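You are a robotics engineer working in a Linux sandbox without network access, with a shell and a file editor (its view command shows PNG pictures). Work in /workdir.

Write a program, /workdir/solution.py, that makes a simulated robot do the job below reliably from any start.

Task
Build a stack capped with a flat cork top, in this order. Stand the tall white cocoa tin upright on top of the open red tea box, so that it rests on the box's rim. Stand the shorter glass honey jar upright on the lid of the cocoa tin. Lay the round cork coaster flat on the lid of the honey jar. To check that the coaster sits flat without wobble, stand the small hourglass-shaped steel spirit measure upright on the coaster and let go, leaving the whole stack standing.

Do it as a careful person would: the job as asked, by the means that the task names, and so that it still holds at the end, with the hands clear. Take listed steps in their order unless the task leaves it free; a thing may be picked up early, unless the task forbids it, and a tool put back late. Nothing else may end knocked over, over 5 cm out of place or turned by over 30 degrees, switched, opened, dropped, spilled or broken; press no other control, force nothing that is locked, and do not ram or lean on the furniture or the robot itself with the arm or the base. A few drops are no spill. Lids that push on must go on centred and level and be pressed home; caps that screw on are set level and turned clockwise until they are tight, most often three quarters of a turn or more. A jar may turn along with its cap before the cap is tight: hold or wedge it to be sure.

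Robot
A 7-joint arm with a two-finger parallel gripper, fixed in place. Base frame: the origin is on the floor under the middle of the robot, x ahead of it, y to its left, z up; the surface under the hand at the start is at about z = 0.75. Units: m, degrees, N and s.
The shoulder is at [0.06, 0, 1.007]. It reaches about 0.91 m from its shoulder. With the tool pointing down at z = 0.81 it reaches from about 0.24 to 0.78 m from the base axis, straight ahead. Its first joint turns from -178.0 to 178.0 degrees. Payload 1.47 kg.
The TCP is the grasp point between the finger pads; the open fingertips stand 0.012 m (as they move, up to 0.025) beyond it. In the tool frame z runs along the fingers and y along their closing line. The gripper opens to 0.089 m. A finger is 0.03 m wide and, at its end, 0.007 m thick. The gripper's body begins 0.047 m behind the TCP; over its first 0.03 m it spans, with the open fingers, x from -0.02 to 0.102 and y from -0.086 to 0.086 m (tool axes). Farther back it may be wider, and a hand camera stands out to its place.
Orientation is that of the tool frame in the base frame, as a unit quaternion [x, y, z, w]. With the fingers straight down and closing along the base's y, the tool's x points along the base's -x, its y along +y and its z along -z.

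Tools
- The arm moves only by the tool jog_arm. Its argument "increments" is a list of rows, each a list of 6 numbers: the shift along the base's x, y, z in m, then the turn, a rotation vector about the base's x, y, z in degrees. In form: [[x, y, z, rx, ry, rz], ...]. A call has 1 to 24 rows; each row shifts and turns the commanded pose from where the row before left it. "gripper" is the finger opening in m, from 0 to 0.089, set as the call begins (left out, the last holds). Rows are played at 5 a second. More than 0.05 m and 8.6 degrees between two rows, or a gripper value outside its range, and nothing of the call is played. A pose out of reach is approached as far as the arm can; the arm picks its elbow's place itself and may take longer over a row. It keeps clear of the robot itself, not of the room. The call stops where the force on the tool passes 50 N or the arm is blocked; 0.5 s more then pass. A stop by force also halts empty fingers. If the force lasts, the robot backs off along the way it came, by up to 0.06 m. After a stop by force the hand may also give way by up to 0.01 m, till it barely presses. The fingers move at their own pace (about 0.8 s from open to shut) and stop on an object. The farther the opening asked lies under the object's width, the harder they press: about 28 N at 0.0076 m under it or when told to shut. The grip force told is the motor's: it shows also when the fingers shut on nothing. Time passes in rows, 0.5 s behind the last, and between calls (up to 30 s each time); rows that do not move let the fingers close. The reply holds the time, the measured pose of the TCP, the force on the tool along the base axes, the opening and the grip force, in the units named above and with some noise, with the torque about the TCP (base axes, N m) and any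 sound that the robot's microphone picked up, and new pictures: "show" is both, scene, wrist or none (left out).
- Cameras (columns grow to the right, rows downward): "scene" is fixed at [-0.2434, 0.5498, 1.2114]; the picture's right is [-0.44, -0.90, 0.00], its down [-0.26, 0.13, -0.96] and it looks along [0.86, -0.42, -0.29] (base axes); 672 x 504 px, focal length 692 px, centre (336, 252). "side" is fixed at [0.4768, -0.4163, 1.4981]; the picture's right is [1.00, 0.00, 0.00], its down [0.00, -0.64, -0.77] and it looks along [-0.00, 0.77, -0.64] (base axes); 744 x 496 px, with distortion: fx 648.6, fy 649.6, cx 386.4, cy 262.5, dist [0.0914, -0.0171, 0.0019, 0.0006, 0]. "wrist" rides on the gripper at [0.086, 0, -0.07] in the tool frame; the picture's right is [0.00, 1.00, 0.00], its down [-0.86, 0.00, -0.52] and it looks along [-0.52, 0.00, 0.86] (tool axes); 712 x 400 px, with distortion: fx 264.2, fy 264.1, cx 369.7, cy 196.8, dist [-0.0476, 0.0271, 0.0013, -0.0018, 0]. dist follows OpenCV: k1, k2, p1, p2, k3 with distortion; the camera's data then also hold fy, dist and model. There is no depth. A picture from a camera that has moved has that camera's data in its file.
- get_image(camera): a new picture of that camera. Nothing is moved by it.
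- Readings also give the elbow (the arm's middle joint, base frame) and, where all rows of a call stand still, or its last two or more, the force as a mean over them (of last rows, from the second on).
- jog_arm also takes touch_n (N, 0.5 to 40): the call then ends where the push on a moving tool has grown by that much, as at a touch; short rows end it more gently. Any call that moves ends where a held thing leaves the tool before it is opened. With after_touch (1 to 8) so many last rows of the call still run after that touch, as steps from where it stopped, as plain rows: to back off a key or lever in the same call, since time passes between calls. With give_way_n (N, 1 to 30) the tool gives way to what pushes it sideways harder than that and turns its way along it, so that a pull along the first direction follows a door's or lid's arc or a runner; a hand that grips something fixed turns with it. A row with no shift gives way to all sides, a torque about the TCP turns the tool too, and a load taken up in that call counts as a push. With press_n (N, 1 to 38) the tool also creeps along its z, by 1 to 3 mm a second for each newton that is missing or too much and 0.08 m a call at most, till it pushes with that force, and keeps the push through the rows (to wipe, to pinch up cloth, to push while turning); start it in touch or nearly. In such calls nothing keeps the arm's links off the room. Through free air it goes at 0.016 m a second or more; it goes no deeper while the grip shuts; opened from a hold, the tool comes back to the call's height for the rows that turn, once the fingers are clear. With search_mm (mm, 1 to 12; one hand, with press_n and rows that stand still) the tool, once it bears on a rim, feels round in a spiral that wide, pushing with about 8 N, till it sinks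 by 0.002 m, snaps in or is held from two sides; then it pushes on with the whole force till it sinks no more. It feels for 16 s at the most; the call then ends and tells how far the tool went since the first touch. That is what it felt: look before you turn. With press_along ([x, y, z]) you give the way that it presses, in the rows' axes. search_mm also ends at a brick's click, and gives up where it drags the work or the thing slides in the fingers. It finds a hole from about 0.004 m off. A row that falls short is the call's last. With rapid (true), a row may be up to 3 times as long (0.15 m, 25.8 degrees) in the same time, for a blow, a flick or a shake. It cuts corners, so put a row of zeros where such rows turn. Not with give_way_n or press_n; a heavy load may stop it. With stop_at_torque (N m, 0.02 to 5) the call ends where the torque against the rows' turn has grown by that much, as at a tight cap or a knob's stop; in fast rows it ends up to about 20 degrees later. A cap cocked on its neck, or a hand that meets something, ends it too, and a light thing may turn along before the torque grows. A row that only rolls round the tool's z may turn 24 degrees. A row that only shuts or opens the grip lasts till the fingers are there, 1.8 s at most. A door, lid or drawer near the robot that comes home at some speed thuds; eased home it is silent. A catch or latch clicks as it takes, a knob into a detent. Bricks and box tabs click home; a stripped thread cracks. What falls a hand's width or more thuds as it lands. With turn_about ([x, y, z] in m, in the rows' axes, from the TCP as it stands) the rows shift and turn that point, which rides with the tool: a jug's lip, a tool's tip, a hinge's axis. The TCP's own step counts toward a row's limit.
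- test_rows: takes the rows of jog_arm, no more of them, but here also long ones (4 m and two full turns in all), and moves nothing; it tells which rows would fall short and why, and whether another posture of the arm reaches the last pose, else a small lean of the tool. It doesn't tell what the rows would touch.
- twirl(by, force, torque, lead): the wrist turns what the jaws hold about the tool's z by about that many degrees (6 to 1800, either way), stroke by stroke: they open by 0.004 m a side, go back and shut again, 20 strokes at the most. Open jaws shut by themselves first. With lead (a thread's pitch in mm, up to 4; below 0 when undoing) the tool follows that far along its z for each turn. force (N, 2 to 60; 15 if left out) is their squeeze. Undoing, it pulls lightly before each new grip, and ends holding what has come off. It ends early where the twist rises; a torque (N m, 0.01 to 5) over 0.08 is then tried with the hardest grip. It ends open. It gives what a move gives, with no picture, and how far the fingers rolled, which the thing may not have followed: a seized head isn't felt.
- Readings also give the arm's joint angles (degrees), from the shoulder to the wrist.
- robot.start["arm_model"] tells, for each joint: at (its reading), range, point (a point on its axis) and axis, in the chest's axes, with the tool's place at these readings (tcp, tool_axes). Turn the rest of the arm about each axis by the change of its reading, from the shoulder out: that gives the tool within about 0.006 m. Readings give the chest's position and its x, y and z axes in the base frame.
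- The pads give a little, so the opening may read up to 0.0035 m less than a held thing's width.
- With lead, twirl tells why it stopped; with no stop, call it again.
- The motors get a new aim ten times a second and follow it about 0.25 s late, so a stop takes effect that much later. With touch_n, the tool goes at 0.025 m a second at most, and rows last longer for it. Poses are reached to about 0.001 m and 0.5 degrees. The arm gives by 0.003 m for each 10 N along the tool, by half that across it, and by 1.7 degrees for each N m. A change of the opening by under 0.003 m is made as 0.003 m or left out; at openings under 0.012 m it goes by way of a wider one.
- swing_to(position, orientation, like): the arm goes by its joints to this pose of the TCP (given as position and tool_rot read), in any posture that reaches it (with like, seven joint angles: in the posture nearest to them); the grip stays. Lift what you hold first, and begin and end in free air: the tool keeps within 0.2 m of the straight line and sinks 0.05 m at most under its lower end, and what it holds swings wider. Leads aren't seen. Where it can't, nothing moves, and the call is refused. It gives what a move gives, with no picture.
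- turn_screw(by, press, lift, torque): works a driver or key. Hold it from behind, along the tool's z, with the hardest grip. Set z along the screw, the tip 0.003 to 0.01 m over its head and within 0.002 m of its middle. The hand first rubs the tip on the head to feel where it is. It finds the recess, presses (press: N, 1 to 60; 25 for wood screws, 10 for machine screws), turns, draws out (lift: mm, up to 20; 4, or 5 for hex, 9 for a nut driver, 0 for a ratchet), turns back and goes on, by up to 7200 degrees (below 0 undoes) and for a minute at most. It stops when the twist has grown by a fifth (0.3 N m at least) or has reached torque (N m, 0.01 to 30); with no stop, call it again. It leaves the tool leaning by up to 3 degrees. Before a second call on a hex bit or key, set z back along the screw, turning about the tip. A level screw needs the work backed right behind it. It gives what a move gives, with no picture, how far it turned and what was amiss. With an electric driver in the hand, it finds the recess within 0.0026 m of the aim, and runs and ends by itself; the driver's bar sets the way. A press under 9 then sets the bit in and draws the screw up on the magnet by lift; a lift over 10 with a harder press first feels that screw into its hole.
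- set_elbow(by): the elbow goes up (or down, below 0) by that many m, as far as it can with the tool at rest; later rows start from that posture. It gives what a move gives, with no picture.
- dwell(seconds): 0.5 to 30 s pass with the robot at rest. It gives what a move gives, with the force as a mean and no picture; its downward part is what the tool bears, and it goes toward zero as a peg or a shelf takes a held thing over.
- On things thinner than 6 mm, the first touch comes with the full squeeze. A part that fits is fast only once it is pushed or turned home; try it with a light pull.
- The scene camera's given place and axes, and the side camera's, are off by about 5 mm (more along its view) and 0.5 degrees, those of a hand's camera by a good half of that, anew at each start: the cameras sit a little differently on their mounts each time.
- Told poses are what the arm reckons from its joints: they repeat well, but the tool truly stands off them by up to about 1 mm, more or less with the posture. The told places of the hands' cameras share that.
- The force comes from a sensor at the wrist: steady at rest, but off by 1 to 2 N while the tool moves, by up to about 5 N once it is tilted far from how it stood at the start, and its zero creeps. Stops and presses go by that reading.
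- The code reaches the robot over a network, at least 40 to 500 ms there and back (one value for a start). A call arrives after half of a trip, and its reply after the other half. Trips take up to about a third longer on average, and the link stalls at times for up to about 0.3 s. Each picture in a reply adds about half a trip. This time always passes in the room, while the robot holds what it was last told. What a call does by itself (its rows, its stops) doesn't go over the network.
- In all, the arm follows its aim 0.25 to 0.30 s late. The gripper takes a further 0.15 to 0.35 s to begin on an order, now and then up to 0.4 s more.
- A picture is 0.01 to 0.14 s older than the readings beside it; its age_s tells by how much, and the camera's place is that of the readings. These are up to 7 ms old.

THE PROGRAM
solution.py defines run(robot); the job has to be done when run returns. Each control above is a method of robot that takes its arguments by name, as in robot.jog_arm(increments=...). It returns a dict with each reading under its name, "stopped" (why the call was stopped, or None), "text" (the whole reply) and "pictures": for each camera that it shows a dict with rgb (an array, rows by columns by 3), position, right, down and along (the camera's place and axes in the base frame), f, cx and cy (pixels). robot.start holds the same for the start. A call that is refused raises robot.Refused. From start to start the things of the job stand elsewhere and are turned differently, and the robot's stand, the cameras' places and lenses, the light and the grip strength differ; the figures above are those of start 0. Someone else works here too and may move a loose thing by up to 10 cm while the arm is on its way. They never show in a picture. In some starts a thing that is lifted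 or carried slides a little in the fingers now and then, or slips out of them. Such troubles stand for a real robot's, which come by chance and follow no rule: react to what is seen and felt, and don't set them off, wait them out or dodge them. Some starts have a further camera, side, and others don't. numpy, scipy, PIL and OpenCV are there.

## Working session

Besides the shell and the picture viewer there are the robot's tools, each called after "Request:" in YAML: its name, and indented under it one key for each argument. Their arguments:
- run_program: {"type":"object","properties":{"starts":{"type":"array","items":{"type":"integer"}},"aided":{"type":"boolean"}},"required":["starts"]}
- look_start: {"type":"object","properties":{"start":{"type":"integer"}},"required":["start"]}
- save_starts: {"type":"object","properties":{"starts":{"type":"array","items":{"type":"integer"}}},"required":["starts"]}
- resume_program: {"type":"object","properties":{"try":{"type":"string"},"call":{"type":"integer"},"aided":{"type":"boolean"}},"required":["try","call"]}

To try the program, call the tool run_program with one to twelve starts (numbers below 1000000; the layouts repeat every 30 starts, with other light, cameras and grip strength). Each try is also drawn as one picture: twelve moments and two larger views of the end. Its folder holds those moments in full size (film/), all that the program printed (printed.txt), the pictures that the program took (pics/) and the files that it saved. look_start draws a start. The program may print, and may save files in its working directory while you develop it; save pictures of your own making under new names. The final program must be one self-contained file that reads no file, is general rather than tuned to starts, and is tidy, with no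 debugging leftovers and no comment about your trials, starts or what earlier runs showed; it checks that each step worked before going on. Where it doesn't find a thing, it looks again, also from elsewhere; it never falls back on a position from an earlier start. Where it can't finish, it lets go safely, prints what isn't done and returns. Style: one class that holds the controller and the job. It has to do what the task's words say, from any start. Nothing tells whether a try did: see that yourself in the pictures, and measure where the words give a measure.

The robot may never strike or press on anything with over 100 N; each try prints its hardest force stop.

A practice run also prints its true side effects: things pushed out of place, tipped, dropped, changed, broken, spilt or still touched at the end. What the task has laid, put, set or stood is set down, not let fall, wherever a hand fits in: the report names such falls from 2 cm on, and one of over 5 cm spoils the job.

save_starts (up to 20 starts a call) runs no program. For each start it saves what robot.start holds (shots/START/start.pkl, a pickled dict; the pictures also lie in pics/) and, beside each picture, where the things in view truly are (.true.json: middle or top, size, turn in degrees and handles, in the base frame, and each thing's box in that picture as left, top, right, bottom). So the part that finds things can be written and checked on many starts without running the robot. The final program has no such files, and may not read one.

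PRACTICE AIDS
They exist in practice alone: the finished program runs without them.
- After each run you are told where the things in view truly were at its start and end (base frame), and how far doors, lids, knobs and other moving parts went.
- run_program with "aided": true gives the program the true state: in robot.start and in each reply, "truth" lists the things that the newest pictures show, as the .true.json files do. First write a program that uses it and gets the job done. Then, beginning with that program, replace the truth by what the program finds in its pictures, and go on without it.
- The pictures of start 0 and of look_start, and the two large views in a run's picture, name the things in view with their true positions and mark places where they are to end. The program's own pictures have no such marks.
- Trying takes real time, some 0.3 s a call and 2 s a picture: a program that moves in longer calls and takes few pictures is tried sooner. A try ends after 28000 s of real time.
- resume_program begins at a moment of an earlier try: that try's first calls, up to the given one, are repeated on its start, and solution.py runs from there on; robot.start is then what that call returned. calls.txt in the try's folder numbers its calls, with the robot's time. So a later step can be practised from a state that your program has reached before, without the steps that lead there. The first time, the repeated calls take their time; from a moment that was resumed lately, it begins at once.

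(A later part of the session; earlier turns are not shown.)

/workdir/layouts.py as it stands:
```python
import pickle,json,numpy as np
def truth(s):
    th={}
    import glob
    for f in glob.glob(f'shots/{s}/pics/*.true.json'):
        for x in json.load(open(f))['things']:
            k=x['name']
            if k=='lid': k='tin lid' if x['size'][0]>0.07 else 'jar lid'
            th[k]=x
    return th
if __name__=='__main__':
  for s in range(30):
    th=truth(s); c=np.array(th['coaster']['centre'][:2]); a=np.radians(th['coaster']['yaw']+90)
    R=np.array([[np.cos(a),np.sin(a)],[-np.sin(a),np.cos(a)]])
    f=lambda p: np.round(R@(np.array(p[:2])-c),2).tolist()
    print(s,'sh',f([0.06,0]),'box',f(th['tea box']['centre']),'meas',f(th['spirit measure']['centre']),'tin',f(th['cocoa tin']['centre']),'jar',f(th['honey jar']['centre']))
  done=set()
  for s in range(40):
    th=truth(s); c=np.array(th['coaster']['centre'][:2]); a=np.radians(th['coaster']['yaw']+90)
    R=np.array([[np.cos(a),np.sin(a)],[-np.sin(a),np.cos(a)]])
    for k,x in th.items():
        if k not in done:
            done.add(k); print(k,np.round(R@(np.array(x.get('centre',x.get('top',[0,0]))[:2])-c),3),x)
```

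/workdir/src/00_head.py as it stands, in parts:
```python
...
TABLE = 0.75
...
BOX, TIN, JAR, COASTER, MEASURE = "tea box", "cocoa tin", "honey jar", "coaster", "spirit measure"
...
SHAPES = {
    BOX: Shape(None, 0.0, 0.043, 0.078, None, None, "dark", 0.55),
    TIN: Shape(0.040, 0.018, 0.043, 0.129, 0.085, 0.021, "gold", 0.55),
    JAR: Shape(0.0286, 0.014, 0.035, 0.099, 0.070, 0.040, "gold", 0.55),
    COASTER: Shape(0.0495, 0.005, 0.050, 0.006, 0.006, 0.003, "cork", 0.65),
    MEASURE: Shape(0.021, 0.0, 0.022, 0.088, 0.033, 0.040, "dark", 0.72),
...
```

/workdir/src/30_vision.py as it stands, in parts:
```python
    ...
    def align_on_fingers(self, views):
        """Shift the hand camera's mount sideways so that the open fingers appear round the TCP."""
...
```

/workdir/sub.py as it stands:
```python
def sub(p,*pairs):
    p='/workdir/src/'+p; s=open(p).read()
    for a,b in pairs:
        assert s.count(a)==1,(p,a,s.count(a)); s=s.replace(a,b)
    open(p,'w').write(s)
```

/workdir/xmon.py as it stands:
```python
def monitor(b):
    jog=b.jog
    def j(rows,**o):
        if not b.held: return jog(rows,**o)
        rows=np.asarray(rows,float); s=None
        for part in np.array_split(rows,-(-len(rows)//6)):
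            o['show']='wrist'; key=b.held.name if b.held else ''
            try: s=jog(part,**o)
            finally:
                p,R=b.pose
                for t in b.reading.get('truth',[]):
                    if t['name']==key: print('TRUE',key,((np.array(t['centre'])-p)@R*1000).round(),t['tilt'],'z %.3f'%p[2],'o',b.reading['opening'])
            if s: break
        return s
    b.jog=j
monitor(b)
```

```bash
cd /workdir && cat src/60_look.py src/70_job.py
```

```text
    # ------------------------------------------------------------------ looking

    def overlook(self, first_azimuth):
        """Views from three arcs above the table, as far as the table is seen to go."""
        azimuth, radius, pitch = np.array([(first_azimuth + turn, *arc) for turn in range(-120, 121, 30)
                                           for arc in ((0.33, 22), (0.46, 26), (0.62, 35))]).T
        positions = np.c_[radius * np.cos(np.radians(azimuth)), radius * np.sin(np.radians(azimuth)), 0 * radius]
        positions += [*self.shoulder[:2], max([TABLE + 0.4] + [place[2] + 0.12 for place in self.places.values()])]
        rotations, waiting, views = self.tool_axes(azimuth, pitch), list(range(len(positions))), []
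        while True:
            waiting.sort(key=lambda spot: np.linalg.norm(positions[spot] - self.pose[0]))
            near_table = ndimage.maximum_filter(self.table, 9)
            spot = next((spot for spot in waiting if near_table[self.cells(positions[spot, :2])]
                         and self.reach(positions[[spot]], rotations[[spot]])), None)
            if spot is None:
                return views
            waiting.remove(spot)
            views.append(self.look())
            self.carve(views[-1])
            self.update_room()

    def candidates(self, name, views):
        """Places on the table where the views may show the thing; the coaster may lie on something."""
        tops = TABLE + SHAPES[name].height + (np.arange(0, 0.12, 0.01) if name == COASTER else np.zeros(1))
        return self.search(name, views, self.shoulder + [0.35, 0.1, 0], 0.65, tops, 0.003)

    def survey(self):
        """Map the clutter, find all things and calibrate the hand camera on them."""
        self.set_grip(OPEN)
        views = self.overlook(self.azimuth_of(self.pose[0]))
        found = {name: self.candidates(name, views) for name in STACK}
        places = self.refine({name: places[0] for name, places in found.items() if places}, views, calibrate=True)
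        self.align_on_fingers(views)
        for name, place in places.items():
            shares = sorted(share for sought, share in (self.support(name, place, view) for view in views) if sought > 30)
            print("SURVEY", len(views), name, place.round(4), np.round(shares[-3:], 2))  # DEBUG
            if len(shares) > 1 and shares[-2] > SHAPES[name].proof:
                self.note(name, place)
        for name in STACK:
            if name not in self.places:
                self.find(name, views)

    def find(self, name, views=()):
        """Seek a thing all over the table, and look at each likely place from close above."""
        self.places.pop(name, None)
        self.set_grip(OPEN)
        for attempt in range(2):
            if attempt or not views:
                views = self.overlook(self.azimuth_of(self.pose[0]) + 15 * attempt)
            for guess in self.candidates(name, views):
                place = self.spot(name, self.look(), guess, 0.02) if self.look_down_on(guess) else None
                if place is not None:
                    return self.note(name, place)
        raise RuntimeError(f"the {name} cannot be found")

    def look_down_on(self, place):
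        """Bring the hand camera over a place; False if it cannot get there."""
        azimuth, pitch, height = (part.ravel() for part in np.meshgrid(np.arange(0, 360, 30), [20, 35, 50], [0.22, 0.3]))
        rotations = self.tool_axes(azimuth, pitch)
        sight = rotations @ self.sight
        return self.reach(place[:3] - height[:, None] * sight - rotations @ self.mount, rotations)

    def note(self, name, place):
        print("NOTE", name, place.round(4), "t", self.reading["time"])  # DEBUG
        self.places[name] = place
        self.footprints.append((name, place))

    def spot(self, name, view, known, span, slack=0.0):
        """The thing's place within span of a known one, or None; a sighting within slack confirms the known one."""
        shape, best, best_share = SHAPES[name], None, 0.0
        for searching in (False, True):
            for guess in self.search(name, [view], known, span, [known[2]])[:2] if searching else [known]:
                place = self.refine({name: guess}, [view])[name]
                sought, share = self.support(name, place, view)
                print("SPOT", name, ((place - known) * 1000).round(1), sought, round(share, 2), "searched" * searching)  # DEBUG
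                if sought >= (36 if name == BOX else 22) and share > best_share:
                    best, best_share = place, share
            if best_share > 0.8:
                break
        if best is not None and np.linalg.norm(best[:2] - known[:2]) < slack:
            return known if best_share > shape.proof * (0.55 if shape.colour == "gold" else 1) else None
        return best if best_share > shape.proof else None

    def locate(self, name, span=0.13, slack=0.0):
        """Bring a thing's place up to date, from here or else from nearby; gives how far it has moved, or None."""
        before, stands = self.places[name], []
        while True:
            view = self.look()
            place = self.spot(name, view, before, span, slack)
            if place is not None:
                self.note(name, place)
                self.carve(view)
                return np.linalg.norm(place[:2] - before[:2])
            stands.append(view.position)
            if len(stands) > 3 or not self.step_aside(name, view, stands):
                return None

    def step_aside(self, name, view, stands):
        """Shift the hand, away from where it has stood, till its camera sees round the thing's place."""
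        steps = np.linspace(-0.16, 0.16, 9)
        positions = stands[0] + np.stack(np.meshgrid(steps, steps, [0.0, 0.06]), axis=-1).reshape(-1, 3)
        points, normals = self.outline(name, self.places[name][3])
        points = np.r_[points, points + 0.03 * normals] + self.places[name][:3]
        visible = self.sample(view.usable, self.project(view, points - (positions - view.position)[:, None])).mean(axis=1)
        joints = np.tile(self.joints, (len(positions), 1))
        cost = self.trace(joints, positions, view.rotation, self.reading["opening"], [name])[1]
        cost += 15 * (1 - visible) + 10 * np.linalg.norm(positions - stands[0], axis=1)
        cost[np.linalg.norm(positions[:, None] - stands, axis=2).min(axis=1) < 0.07] = np.inf
        if np.isfinite(cost.min()):
            self.move(positions[cost.argmin()])
        return np.isfinite(cost.min())

    # ------------------------------------------------------------------ the job

    def approach(self, name):
        """Bring the open fingers round a thing; gives the tool's orientation there."""
        for _ in range(4):
            if name not in self.places:
                self.find(name)
            rotation, above = self.plan_pick(name)
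            self.set_grip(self.open_width(name))
            self.travel(above)
            for _ in range(2):
                moved = self.locate(name)
                if moved is None or moved > 0.015:
                    break
                self.move(self.approach_point(name, rotation) - self.standoff(name) * rotation[:, 2], rotation)
            else:
                if self.feel(self.approach_point(name, rotation), 0.004):
                    raise RuntimeError(f"the fingers touched something at the {name}")
                return rotation
            print("MOVED", name, moved)  # DEBUG
            if moved is None:
                del self.places[name]
        raise RuntimeError(f"the {name} does not keep its place")

    def pick(self, name):
        """Grip a thing and lift it to its carrying height."""
        rotation = self.approach(name)
        self.set_grip(SHAPES[name].width if name == MEASURE else 0.0)
        place, axes = self.raise_edge(rotation) if name == COASTER else (self.places[name], np.eye(3))
        if abs(self.reading["opening"] - SHAPES[name].width + 0.001) > 0.004:
            raise RuntimeError(f"the fingers did not close on the {name}")

        position, rotation = self.pose
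        self.held = SimpleNamespace(name=name, opening=self.reading["opening"], axes=rotation.T @ axes,
                                    top=rotation.T @ (place[:3] - position) * [1, name == COASTER, 1],
                                    origin=self.pose, lifted=self.lifted_pose(name, position, rotation))
        self.move(*self.held.lifted, stride=0.025)
        if name == MEASURE:
            self.check_hanging()

    def raise_edge(self, rotation):
        """Raise the pinched edge of the coaster till it lies along the fingers; gives its place and axes."""
        place, fingers, level = self.places[COASTER], rotation[:, 2], self.levelled(rotation)
        axes = rotation @ level.T
        pivot = place[:3] - SHAPES[COASTER].height * UP + PEDESTAL * level[:, 2]
        top = pivot + axes @ (place[:3] - pivot)
        self.move(top - SHAPES[COASTER].depth * axes[:, 2] - PINCH_REACH * fingers, stride=0.008)
        return np.r_[top, 0], axes

    def check_hanging(self):
        """See that the measure hangs on the fingers, and how."""
        top, axis, score = self.find_hanging(self.look())
        print("HANG", top, axis.round(2), round(score, 2))  # DEBUG
        if score < 0.55:
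            raise RuntimeError(f"the {MEASURE} is not seen in the fingers")
        self.held.top, self.held.axes = top, np.c_[np.cross([0, 1, 0], axis), [0, 1, 0], axis]

    def hold_point(self, rotation):
        """Where the TCP is when the foot of the held thing stands on the middle of the stack."""
        foot = self.held.top - SHAPES[self.held.name].height * self.held.axes[:, 2]
        return self.places[self.stacked[-1]][:3] - rotation @ foot

    def carry(self, name):
        """Carry the held thing over the stack, wherever that is seen to be."""
        height, base = self.pose[0][2], self.stacked[-1]
        for _ in range(3):
            cost, rotations = self.rate_carries(name, self.joints[None])
            if not np.isfinite(cost[0]):
                raise RuntimeError(f"the {name} cannot be brought over the {base}")
            self.move(np.r_[self.hold_point(rotations[0])[:2], height], rotations[0])
            moved = self.locate(base, slack=0.006)
            if moved is None:
                raise RuntimeError(f"the {base} is not where it was")
            if moved < 0.015:
                return self.move(np.r_[self.hold_point(rotations[0])[:2], height], rotations[0])
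        raise RuntimeError(f"the {base} does not keep its place")

    def put(self, name):
        """Lower the held thing onto the stack and let go."""
        if name == MEASURE:
            self.check_hanging()
            position, rotation = self.pose
            lean = np.cross(rotation @ self.held.axes[:, 2], UP)
            if np.linalg.norm(lean) > 0.18:
                self.move(position, self.turned(rotation, 0.8 * lean))
                self.check_hanging()
        rotation = self.pose[1]
        goal = self.hold_point(rotation)
        self.move(goal + 0.035 * UP, rotation)
        self.lower(goal)
        self.places[name] = self.destination(name)
        self.let_go()

    def lower(self, goal):
        """Lower the held thing till it stands. A touch above the goal counts once it repeats."""
        touched = np.inf
        for _ in range(5):
            if not self.feel(goal - 0.008 * UP, 0.0016):
                if self.held.name == MEASURE:  # it rises off the fingers as it lands, so nothing is felt
                    return
                raise RuntimeError(f"the {self.held.name} found nothing to stand on")
            height = self.pose[0][2]
            print("TOUCH", round(height - goal[2], 4), self.reading["wrist_force"])  # DEBUG
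            if height < goal[2] + 0.003 or height > touched - 0.001:
                return
            touched = height
        raise RuntimeError(f"the {self.held.name} does not come to rest")

    def let_go(self):
        """Open the fingers and draw them back till the camera has the thing in view."""
        name, self.held = self.held.name, None
        self.set_grip(0.018 if name == COASTER else OPEN)
        position, rotation = self.pose
        self.move(position - (self.standoff(name) + 0.015) * rotation[:, 2], stride=0.02)
        if name in (COASTER, MEASURE):
            self.move(self.pose[0] + (0.12 if name == COASTER else 0.07) * UP)

    def stack(self, name):
        """Put a thing on the stack and see that it stands there, well centred."""
        self.pick(name)
        self.carry(name)
        self.put(name)
        offset = self.locate(name, 0.05)
        if offset is None:
            del self.places[name]
            raise RuntimeError(f"the {name} did not stay on the stack")
        if offset > 0.014:
            raise RuntimeError(f"the {name} stands off centre")
        self.stacked.append(name)

    def recover(self):
        """Put back what is held, and get the hand into free air."""
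        if self.held:
            position, rotation = self.held.origin
            self.move(*self.held.lifted)
            self.move(position + 0.03 * UP, rotation, stride=0.025)
            self.feel(position - (0 if self.held.name == MEASURE else 0.01) * UP, 0.003)
            self.let_go()
        elif self.clearance(self.joints[None], self.reading["opening"])[0] < 0.01:
            position, rotation = self.pose
            self.set_grip(OPEN if abs(rotation[2, 1]) < 0.5 else PINCH_OPENING)
            self.move(position - 0.08 * rotation[:, 2])

    def persist(self, step, *arguments):
        """Try a step up to four times; True if it worked."""
        for _ in range(4):
            try:
                step(*arguments)
                return True
            except (RuntimeError, self.robot.Refused) as setback:
                print(f"Setback: {setback}.")
            try:
                self.recover()
            except (RuntimeError, self.robot.Refused) as setback:
                print(f"Setback: {setback}.")
                if self.held:
                    break
        return False

    def build(self):
        if self.places: return all(self.persist(self.stack, name) for name in STACK[len(self.stacked):]) or print("Not done")  # DEBUG
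        if self.persist(self.survey) and all(self.persist(self.stack, name) for name in STACK[1:]):
            print("The stack stands.")
        else:
            print("Not done: stacking the " + ", the ".join(STACK[len(self.stacked):]) + ".")


def run(robot):
    StackBuilder(robot).build()
```

```bash
cd /workdir && cat src/30_vision.py; cat dev.py; cat sub.py
```

```text
    # ------------------------------------------------------------------ pictures

    def make_view(self, reading, camera="wrist"):
        """A picture with its camera's data, white-balanced on the table, and its colour cues."""
        shot = reading["pictures"][camera]
        view = SimpleNamespace(
            on_hand=camera == "wrist",
            axes=np.array([shot["right"], shot["down"], shot["along"]]).T,
            origin=np.array(shot["position"], float),
            focal=np.array([shot["f"], shot.get("fy", shot["f"])]),
            centre=np.array([shot["cx"], shot["cy"]]),
            dist=shot.get("dist", np.zeros(5)),
            usable=np.ones(shot["rgb"].shape[:2], np.uint8))
        if view.on_hand:
            view.position, view.rotation = self.pose_of(reading)
            view.origin = view.position + view.rotation @ self.mount
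            self.mask_hand(view, reading["opening"])

        rgb = shot["rgb"].astype(np.float32)
        sample = rgb[::3, ::3][view.usable[::3, ::3] > 0]
        sample = sample[np.ptp(sample, axis=1) < 0.25 * sample.max(axis=1)]
        sample = sample[sample.mean(axis=1) >= np.percentile(sample.mean(axis=1), 40)]
        unclipped = sample[sample.max(axis=1) <= max(250, sample.max(axis=1).min())]
        white = np.median(unclipped, axis=0)
        view.rgb = rgb / (white / white.mean() * np.median(sample))

        hue, saturation, value = cv2.split(cv2.cvtColor(view.rgb, cv2.COLOR_RGB2HSV))
        band = self.band
        view.glare = (rgb.min(axis=2) > 225).astype(np.float32)
        view.cues = {
            "gold": np.maximum(band(hue, 34, 39, 60, 66) * band(saturation, 0.25, 0.5), 0.4 * view.glare),
            "cork": band(hue, 20, 26, 37, 42) * band(saturation, 0.2, 0.33, 0.62, 0.75),
            "dark": 1 - band(value, 0.45, 0.85),
            "red": band((hue + 180) % 360, 155, 165, 190, 197) * band(saturation, 0.2, 0.4)}
        return view

    @staticmethod
    def band(values, *corners):
        """Soft test: 0 to 1 between the first two corners, back to 0 between the last two."""
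        return np.interp(values, corners, (0, 1, 1, 0)[:len(corners)]).astype(np.float32)

    def mask_hand(self, view, opening):
        """Blank the fingers, the palm and the held thing in a view of the hand camera."""
        half, tip = opening / 2, self.fingertip(opening) + 0.003
        parts = [[(x, y, z) for x in (-0.03, 0.029) for y in (-0.05, 0.05) for z in (-0.047, -0.06)]]
        for side in (-1, 1):
            inner = side * (half - 0.004)
            parts.append([(x, y, z) for x in (-0.019, 0.019) for y, z in (
                (inner, tip), (inner, -0.05), (side * (half + 0.013), tip), (side * (half + 0.02), -0.05))])
            parts.append([(x, y, z) for x in (-0.019, 0.019) for y, z in (
                (inner, -0.05), (side * (half + 0.018), tip - 0.043), (side * (half + 0.038), -0.047))])
        if self.held:
            parts.append(self.held_rims())
        for part in parts:
            pixels = np.clip(self.project(view, part @ view.rotation.T + view.position), -3000, 3000).astype(np.int32)
            cv2.fillConvexPoly(view.usable, cv2.convexHull(pixels), 0)

    def camera_pose(self, view):
        """Place and axes of a view's camera, with the hand camera's mounting error taken out."""
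        if not view.on_hand:
            return view.origin, view.axes
        return (view.origin + view.axes @ self.mount_error[:3],
                view.axes @ cv2.Rodrigues(self.mount_error[3:])[0])

    def project(self, view, points):
        origin, axes = self.camera_pose(view)
        local = (points - origin) @ axes
        depth = np.maximum(local[..., 2], 1e-3)
        x, y = local[..., 0] / depth, local[..., 1] / depth
        r2 = np.minimum(x * x + y * y, 4.0)
        k1, k2, p1, p2, k3 = view.dist
        radial = 1 + r2 * (k1 + r2 * (k2 + r2 * k3))
        bent = np.stack([x * radial + 2 * p1 * x * y + p2 * (r2 + 2 * x * x),
                         y * radial + 2 * p2 * x * y + p1 * (r2 + 2 * y * y)], axis=-1)
        return bent * view.focal + view.centre

    @staticmethod
    def sample(image, pixels):
        """The image's values at a 2-D array of pixel places; 0 outside of it."""
        return cv2.remap(image, np.clip(pixels, -9, 9000).astype(np.float32), None, cv2.INTER_LINEAR)

    # ------------------------------------------------------------------ finding things

    @staticmethod
    def outline(name, yaw=0.0):
        """Points round a thing's top, from its middle, and their outward normals."""
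        if name == BOX:
            length, width = BOX_RIM
            along, across = np.linspace(-0.85, 0.85, 20) * length, np.linspace(-0.7, 0.7, 12) * width
            points = np.r_[along + 1j * width, along - 1j * width, length + 1j * across, -length + 1j * across]
            normals = np.repeat([1j, -1j, 1, -1], [20, 20, 12, 12])
        else:
            normals = np.exp(2j * np.pi * np.arange(64) / 64)
            points = SHAPES[name].radius * normals
        return [np.c_[z.real, z.imag, np.zeros(len(z))] for z in (points * np.exp(1j * yaw), normals * np.exp(1j * yaw))]

    def top_view(self, views, colour, grid):
        """Edge directions and a colour cue, averaged over the views, on a level grid of points."""
        total, weights = np.zeros(grid.shape[:2] + (3,), np.float32), np.zeros(grid.shape[:2], np.float32)
        for view in views:
            pixels = self.project(view, grid)
            ray = grid - view.origin
            weight = cv2.erode(self.sample(view.usable, pixels), np.ones((5, 5))) * ray[..., 2] ** 2
            weight = (weight / np.sum(ray ** 2, axis=-1) ** 2).astype(np.float32)
            flat = cv2.GaussianBlur(self.sample(view.rgb, pixels), (0, 0), 0.8)
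            gx, gy = (cv2.Sobel(flat, -1, dx, 1 - dx, scale=0.125) for dx in (1, 0))
            xx, yy, xy = (cv2.GaussianBlur((a * b).mean(axis=2), (0, 0), 0.8) for a, b in ((gx, gx), (gy, gy), (gx, gy)))
            energy = xx + yy + 0.035 ** 2
            layers = [(xx - yy) / energy, 2 * xy / energy, self.sample(view.cues[colour], pixels)]
            total += np.dstack(layers) * weight[..., None]
            weights += weight
        return cv2.split(total / (weights[..., None] + 0.05))

    def search(self, name, views, centre, span, tops, step=0.002):
        """The few places within span of centre that look most like the thing, the best first."""
        half = int(0.09 / step)
        offsets = np.arange(-int(span / step) - half, int(span / step) + half + 1) * step
        best, poses = np.zeros((len(offsets) - 2 * half,) * 2), np.zeros((len(offsets) - 2 * half,) * 2 + (2,))
        for top in tops:
            grid = np.dstack(np.meshgrid(centre[0] + offsets, centre[1] + offsets) + (np.full((len(offsets),) * 2, top),))
            cos2, sin2, cue = self.top_view(views, SHAPES[name].colour, grid)
            for yaw in np.radians(np.arange(0, 180, 5)) if name == BOX else [0.0]:
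                points, normals = self.outline(name, yaw)
                turn = 2 * np.arctan2(normals[:, 1], normals[:, 0])

                def gather(field, where, weights):
                    kernel = np.zeros((2 * half + 1,) * 2, np.float32)
                    cells = np.round(where[:, :2] / step).astype(int) + half
                    np.add.at(kernel, (cells[:, 1], cells[:, 0]), weights / len(where))
                    return cv2.matchTemplate(field, kernel, cv2.TM_CCORR)

                edges = gather(cos2, points, np.cos(turn)) + gather(sin2, points, np.sin(turn))
                inside = gather(cue, np.r_[points - 0.004 * normals, 0.6 * points], 1.0)
                outside = gather(cue, points + 0.014 * normals, 1.0)
                score = np.sqrt(np.maximum(edges, 0) * np.maximum(inside - 0.5 * outside, 0))
                poses[score > best] = top, yaw
                best = np.maximum(best, score)
        peaks = np.argwhere((best == ndimage.maximum_filter(best, half)) & (best > max(0.2, 0.5 * best.max())))
        peaks = sorted(map(tuple, peaks), key=lambda peak: -best[peak])[:4]
        print("PEAKS", name, [round(best[peak], 2).item() for peak in peaks])  # DEBUG
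        return [np.r_[grid[row + half, column + half, :2], poses[row, column]] for row, column in peaks]

    def match_outline(self, name, place, view, reach):
        """Edges in a view within reach (m) of the thing's outline, and how many were looked for."""
        shape = SHAPES[name]
        points, normals = self.outline(name, place[3])
        points += place[:3]
        facing = np.sum(normals * (self.camera_pose(view)[0] - points), axis=1) > 0
        glaring = self.sample(view.glare, self.project(view, points - 0.002 * normals)[None])[0] > 0.5
        glaring &= shape.colour == "gold"
        drop = shape.skirt * (facing & ~glaring)
        points[:, 2] -= drop
        pixels = self.project(view, points)
        tangent = self.project(view, points + 0.001 * np.cross(UP, normals)) - pixels
        across = tangent[:, ::-1] * [1, -1] / (np.linalg.norm(tangent, axis=1, keepdims=True) + 1e-9)
        across *= np.sign(np.sum(across * (self.project(view, points + 0.001 * normals) - pixels), axis=1))[:, None]

        limit = np.clip(reach * view.focal[0] / np.linalg.norm(place[:3] - view.origin), 2, 25)
        steps = np.arange(-np.ceil(limit) - 1, np.ceil(limit) + 1.1, 0.5)
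        line = pixels[:, None] + steps[:, None] * across[:, None]
        visible = self.sample(view.usable, line).min(axis=1) > 0
        mix = np.where(glaring[:, None], [0, 0, -2], [1, 1, 1] if shape.colour == "dark" else [-1.5, -0.5, 2])
        profile = np.einsum("nkc,nc->nk", self.sample(view.rgb, line), mix / 3)
        slope = ndimage.gaussian_filter1d(profile, 1.5, axis=1, order=1, mode="nearest") * 2
        peak = 1 + (slope * np.exp(-0.4 * (steps / limit) ** 2))[:, 1:-1].argmax(axis=1)
        before, at, after = (slope[np.arange(len(peak)), peak + k] for k in (-1, 0, 1))
        shift = np.clip(0.5 * (after - before) / np.maximum(2 * at - before - after, 1e-6), -1, 1)
        edge = pixels + (steps[peak] + 0.5 * shift)[:, None] * across
        good = visible & (at > 0.02)
        return SimpleNamespace(name=name, view=view, index=np.flatnonzero(good), drop=drop[good],
                               edge=edge[good], across=across[good], sought=visible.sum())

    def misfit(self, match, place):
        """Distances (px) of the matched edges from the outline of a thing at this place."""
        points = self.outline(match.name, place[3])[0][match.index] + place[:3] - match.drop[:, None] * UP
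        return np.sum((self.project(match.view, points) - match.edge) * match.across, axis=1)

    def refine(self, places, views, calibrate=False):
        """Fit things' places to the edges in the views; calibrating also fits the camera's mount."""
        names = list(places)
        first = np.concatenate([places[name] for name in names] + [np.zeros(6)] * calibrate)
        sigma = np.concatenate([
            [0.03, 0.03, (0.02 if name == COASTER else 0.001) if calibrate else 0.0001, 0.5 if name == BOX else 0.0001]
            for name in names] + [[0.003] * 3, [0.005] * 3] * calibrate)
        guess = first.copy()
        if calibrate:
            guess[-6:] = self.mount_error

        def unpack(values):
            if calibrate:
                self.mount_error = values[-6:].copy()
            return {name: values[4 * i:4 * i + 4].copy() for i, name in enumerate(names)}

        def residuals(values, matches, softness):
            now = unpack(values)
            errors = np.concatenate([self.misfit(match, now[match.name]) for match in matches] + [[]])
            return np.r_[errors / np.sqrt(1 + np.abs(errors) / softness) ** 1.5, (values - first) / sigma]

        for reach, softness in ((0.008, 3.0), (0.004, 1.5), (0.003, 1.0)):
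            matches = [self.match_outline(name, place, view, reach)
                       for name, place in unpack(guess).items() for view in views]
            matches = [match for match in matches if len(match.index) >= max(12, 0.5 * match.sought)]
            guess = least_squares(residuals, guess, x_scale=sigma, max_nfev=12, args=(matches, softness)).x
        return unpack(guess)

    def support(self, name, place, view):
        """How many outline points a view can show, and the share of them that lie on an edge."""
        match = self.match_outline(name, place, view, 0.003)
        tolerance = max(1.2, 0.0015 * view.focal[0] / np.linalg.norm(place[:3] - view.origin))
        return match.sought, np.sum(np.abs(self.misfit(match, place)) < tolerance) / max(match.sought, 1)

    def align_on_fingers(self, views):
        """Shift the hand camera's mount sideways so that the open fingers appear round the TCP."""
        across, edges = np.arange(0.036, 0.054, 0.0002), []
        for side in (-1, 1):
            strip = np.array([[(x, side * y, 0.012) for y in across] for x in np.linspace(-0.008, 0.008, 7)])
            profiles = [self.sample(view.rgb, self.project(view, strip @ view.rotation.T + view.position)).mean(axis=(0, 2))
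                        for view in views]
            edges.append(across[ndimage.gaussian_filter1d(np.median(profiles, axis=0), 2, order=1).argmin()])
        print("FINGERS", edges, self.mount_error)  # DEBUG
        if abs(sum(edges) - OPEN) < 0.004:
            self.mount_error[0] -= (edges[1] - edges[0]) / 2

    def find_hanging(self, view):
        """The middle of the rim and the axis of a measure hanging on the fingers, in the tool frame, and a score."""
        x, y, z, lean = np.mgrid[-4:4.1, -1:1.1, -26:20.1, -32:33:2].reshape(4, -1, 1)
        middle = np.stack([HANG_DEPTH + x / 1000, y / 1000, z / 1000], axis=-1)
        axis = np.stack([np.cos(np.radians(lean)), 0 * lean, np.sin(np.radians(lean))], axis=-1)
        angle = np.linspace(0, 2 * np.pi, 33)[:, None]
        rim = middle + SHAPES[MEASURE].radius * (np.cos(angle) * [0, 1, 0] + np.sin(angle) * np.cross(axis, [0, 1, 0]))
        pixels = self.project(view, rim @ view.rotation.T + view.position)
        chord = np.diff(pixels[..., 0] + 1j * pixels[..., 1])
        grey = cv2.GaussianBlur(view.rgb.mean(axis=2), (0, 0), 0.8)
        slope = cv2.Sobel(grey, -1, 1, 0, scale=0.125) + 1j * cv2.Sobel(grey, -1, 0, 1, scale=0.125)
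        tensor = cv2.GaussianBlur(np.dstack([(slope ** 2).real, (slope ** 2).imag, np.abs(slope) ** 2]), (0, 0), 1.0)
        cos2, sin2, energy = np.moveaxis(self.sample(tensor, pixels[:, 1:].reshape(len(rim) // 3, -1, 2)).reshape(len(rim), -1, 3), -1, 0)
        tangent = chord + np.roll(chord, -1, axis=1)
        score = np.mean(-((cos2 - 1j * sin2) * (tangent / np.abs(tangent)) ** 2).real / (energy + 0.025 ** 2), axis=1)
        best = score.argmax()
        return middle[best, 0], axis[best, 0], score[best]
import glob,numpy as np,types,sys
def source(debug=True):
    s=''.join(open(f).read() for f in sorted(glob.glob('/workdir/src/*.py')))
    if not debug: s=''.join(l for l in s.splitlines(True) if '# DEBUG' not in l)
    return s
def build():
    m=types.ModuleType('sol'); exec(compile(source(),'sol','exec'),m.__dict__); return m
WRAP='''

_run=run
def run(robot):
    import pickle,traceback
    np.set_printoptions(suppress=True,linewidth=170)
    log=[]; box={}
    class Spy:
        start=robot.start; Refused=robot.Refused
        def __getattr__(s,k):
            f=getattr(robot,k)
            def g(**a):
                r=f(**a); b=box['b']
                log.append((k,a,r,dict(held=b.held,places=dict(b.places),mount_error=b.mount_error.copy(),stacked=list(b.stacked))))
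                extra={x:y for x,y in a.items() if x in('gripper','touch_n','show')}
                print('  #%d'%len(log),k[:5],len(a.get('increments',[])),extra,'t',r['time'],r['position'],np.round(r['joint angles']).astype(int),'F',r['wrist_force'],'T',r['ft_torque'],'o',r['opening'],r['stopped'] or '',[l for l in r['text'].splitlines() if 'sound' in l or 'heard' in l] or '')
                return r
            return g
    import os,json
    if 'arm_model' not in robot.start or robot.start['time']>0:
        cfg=json.load(open('/workdir/resume.json')); st,old,_=pickle.load(open('/workdir/runs/%s/log.pkl'%cfg['try'],'rb'))
        Spy.start=st; box['b']=b=StackBuilder(Spy()); log+=old[:cfg['call']]
        b.mount_error=log[-1][3]['mount_error']
        for k,a,r,s in log:
            b.held=s['held']
            b.footprints+=[(n,p) for n,p in s['places'].items() if not any(p is q for _,q in b.footprints)]
            if 'wrist' in r['pictures']: b.carve(b.make_view(r))
        b.places=dict(s['places']); b.stacked=list(s['stacked']); b.reading=robot.start; b.update_room()
        if cfg.get('code'): exec(cfg['code'],globals(),dict(b=b))
    else: box['b']=b=StackBuilder(Spy())
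    if 'truth' in robot.start: exec(open('/workdir/xmon.py').read(),globals(),dict(b=b))
    import contextlib
    with open('dbg.txt','w') as f, contextlib.redirect_stdout(f):
        try: b.build()
        except Exception: print('CRASH',traceback.format_exc())
    print(' '.join(l.strip()[:90] for l in open('dbg.txt') if l.startswith(('MOVED','NOPLAN','Setback','CRASH','Not done'))))
    pickle.dump((Spy.start,log,b.clutter),open('log.pkl','wb'))
'''
if __name__=='__main__':
    final='final' in sys.argv
    open('/workdir/solution.py','w').write(source(False) if final else source()+WRAP)
def sub(p,*pairs):
    p='/workdir/src/'+p; s=open(p).read()
    for a,b in pairs:
        assert s.count(a)==1,(p,a,s.count(a)); s=s.replace(a,b)
    open(p,'w').write(s)
```

```bash
cd /workdir && python3 - <<'E'
from sub import sub
sub('60_look.py',("""        self.align_on_fingers(views)
        for name, place in places.items():
""","""        self.align_on_fingers(views)
        for name, place in places.items():
            if name != COASTER:
                place[2] = TABLE + SHAPES[name].height
"""))
E
python3 - <<'E'
import sys; sys.path.insert(0,'/workdir')
from layouts import truth
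import numpy as np
for s in range(0,40,3):
    t=truth(s)
    print(s, {k:(np.round(v,3).tolist() if not isinstance(v,dict) else {kk:vv for kk,vv in v.items() if kk in('middle','top')}) for k,v in list(t.items())[:3]})
E
cat t14.py t18.py; python3 dev.py
```

```text
0 {'cocoa tin': {}, 'tea box': {}, 'honey jar': {}}
3 {'cocoa tin': {}, 'tea box': {}, 'honey jar': {}}
6 {'cocoa tin': {}, 'tea box': {}, 'honey jar': {}}
9 {'cocoa tin': {}, 'tea box': {}, 'honey jar': {}}
12 {'cocoa tin': {}, 'tea box': {}, 'honey jar': {}}
15 {'cocoa tin': {}, 'tea box': {}, 'honey jar': {}}
18 {'cocoa tin': {}, 'tea box': {}, 'honey jar': {}}
21 {'cocoa tin': {}, 'tea box': {}, 'honey jar': {}}
24 {'cocoa tin': {}, 'tea box': {}, 'honey jar': {}}
27 {'cocoa tin': {}, 'tea box': {}, 'honey jar': {}}
30 {'cocoa tin': {}, 'tea box': {}, 'honey jar': {}}
33 {'cocoa tin': {}, 'tea box': {}, 'honey jar': {}}
36 {'cocoa tin': {}, 'tea box': {}, 'honey jar': {}}
39 {'cocoa tin': {}, 'tea box': {}, 'honey jar': {}}
import pickle,sys,glob,re,numpy as np
for d in sorted(sum([glob.glob('runs/%s_*'%a) for a in sys.argv[1:]],[])):
    t=open(d+'/dbg.txt').read()
    out=[]
    for m in re.finditer(r'PLAN (.*?) cost (\S+) \S+ (\S+) (\S+) (\S+)|Setback: (.*)|TOUCH (\S+)',t):
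        if m[1]: out.append('| %s p%s'%(m[1].split()[-1][:4],m[4]))
        elif m[6]: out.append('!'+m[6][-22:])
        else: out.append('t%.1f'%(float(m[7])*1000))
    st,log,_=pickle.load(open(d+'/log.pkl','rb'))
    print(d[5:],'F%.0f'%max(r['finger_force'] for _,_,r,_ in log),' '.join(out))
import pickle,glob,re,sys,numpy as np,dev
from layouts import truth
KEY={'tea box':'tea box','cocoa tin':'tin lid','honey jar':'jar lid','coaster':'coaster','spirit measure':'spirit measure'}
for d in sorted(sum([glob.glob('runs/%s_*'%a) for a in sys.argv[1:]],[])):
    s=int(d.split('start')[1]); th=truth(s%30); t=open(d+'/dbg.txt').read(); out=[]
    for n,k in KEY.items():
        P=[np.array(x.split(),float) for x in re.findall(r'NOTE %s \[(.*?)\]'%n,t)]
        out.append('%3.0f/%-3.0f'%tuple(np.linalg.norm(p[:2]-th[k]['centre'][:2])*1000 for p in (P+P)[:2]) if P else '-')
    print(d[5:].ljust(13),*out)
```

```bash
cd /workdir && python3 - <<'E'
import sys; sys.path.insert(0,'/workdir')
from layouts import truth
import numpy as np
for s in range(0,40,1):
    t=truth(s)
    print(s, [round(float(t[k]['centre'][2]),4) for k in ('tea box','cocoa tin','honey jar','coaster','spirit measure') if k in t], end=' ; ')
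E
```

```text
0 [0.789, 0.813, 0.798, 0.815, 0.794] ; 1 [0.789, 0.813, 0.798, 0.815, 0.794] ; 2 [0.789, 0.813, 0.798, 0.815, 0.794] ; 3 [0.789, 0.813, 0.798, 0.815, 0.794] ; 4 [0.789, 0.813, 0.798, 0.815, 0.794] ; 5 [0.789, 0.813, 0.798, 0.815, 0.794] ; 6 [0.789, 0.813, 0.798, 0.815, 0.794] ; 7 [0.789, 0.813, 0.798, 0.815, 0.794] ; 8 [0.789, 0.813, 0.798, 0.815, 0.794] ; 9 [0.789, 0.813, 0.798, 0.815, 0.794] ; 10 [0.789, 0.813, 0.798, 0.815, 0.794] ; 11 [0.789, 0.813, 0.798, 0.815, 0.794] ; 12 [0.789, 0.813, 0.798, 0.815, 0.794] ; 13 [0.789, 0.813, 0.798, 0.815, 0.794] ; 14 [0.789, 0.813, 0.798, 0.815, 0.794] ; 15 [0.789, 0.813, 0.798, 0.815, 0.794] ; 16 [0.789, 0.813, 0.798, 0.815, 0.794] ; 17 [0.789, 0.813, 0.798, 0.815, 0.794] ; 18 [0.789, 0.813, 0.798, 0.815, 0.794] ; 19 [0.789, 0.813, 0.798, 0.815, 0.794] ; 20 [0.789, 0.813, 0.798, 0.815, 0.794] ; 21 [0.789, 0.813, 0.798, 0.815, 0.794] ; 22 [0.789, 0.813, 0.798, 0.815, 0.794] ; 23 [0.789, 0.813, 0.798, 0.815, 0.794] ; 24 [0.789, 0.813, 0.798, 0.815, 0.794] ; 25 [0.789, 0.813, 0.798, 0.815, 0.794] ; 26 [0.789, 0.813, 0.798, 0.815, 0.794] ; 27 [0.789, 0.813, 0.798, 0.815, 0.794] ; 28 [0.789, 0.813, 0.798, 0.815, 0.794] ; 29 [0.789, 0.813, 0.798, 0.815, 0.794] ; 30 [0.789, 0.813, 0.798, 0.815, 0.794] ; 31 [0.789, 0.813, 0.798, 0.815, 0.794] ; 32 [0.789, 0.813, 0.798, 0.815, 0.794] ; 33 [0.789, 0.813, 0.798, 0.815, 0.794] ; 34 [0.789, 0.813, 0.798, 0.815, 0.794] ; 35 [0.789, 0.813, 0.798, 0.815, 0.794] ; 36 [0.789, 0.813, 0.798, 0.815, 0.794] ; 37 [0.789, 0.813, 0.798, 0.815, 0.794] ; 38 [0.789, 0.813, 0.798, 0.815, 0.794] ; 39 [0.789, 0.813, 0.798, 0.815, 0.794] ; 
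```

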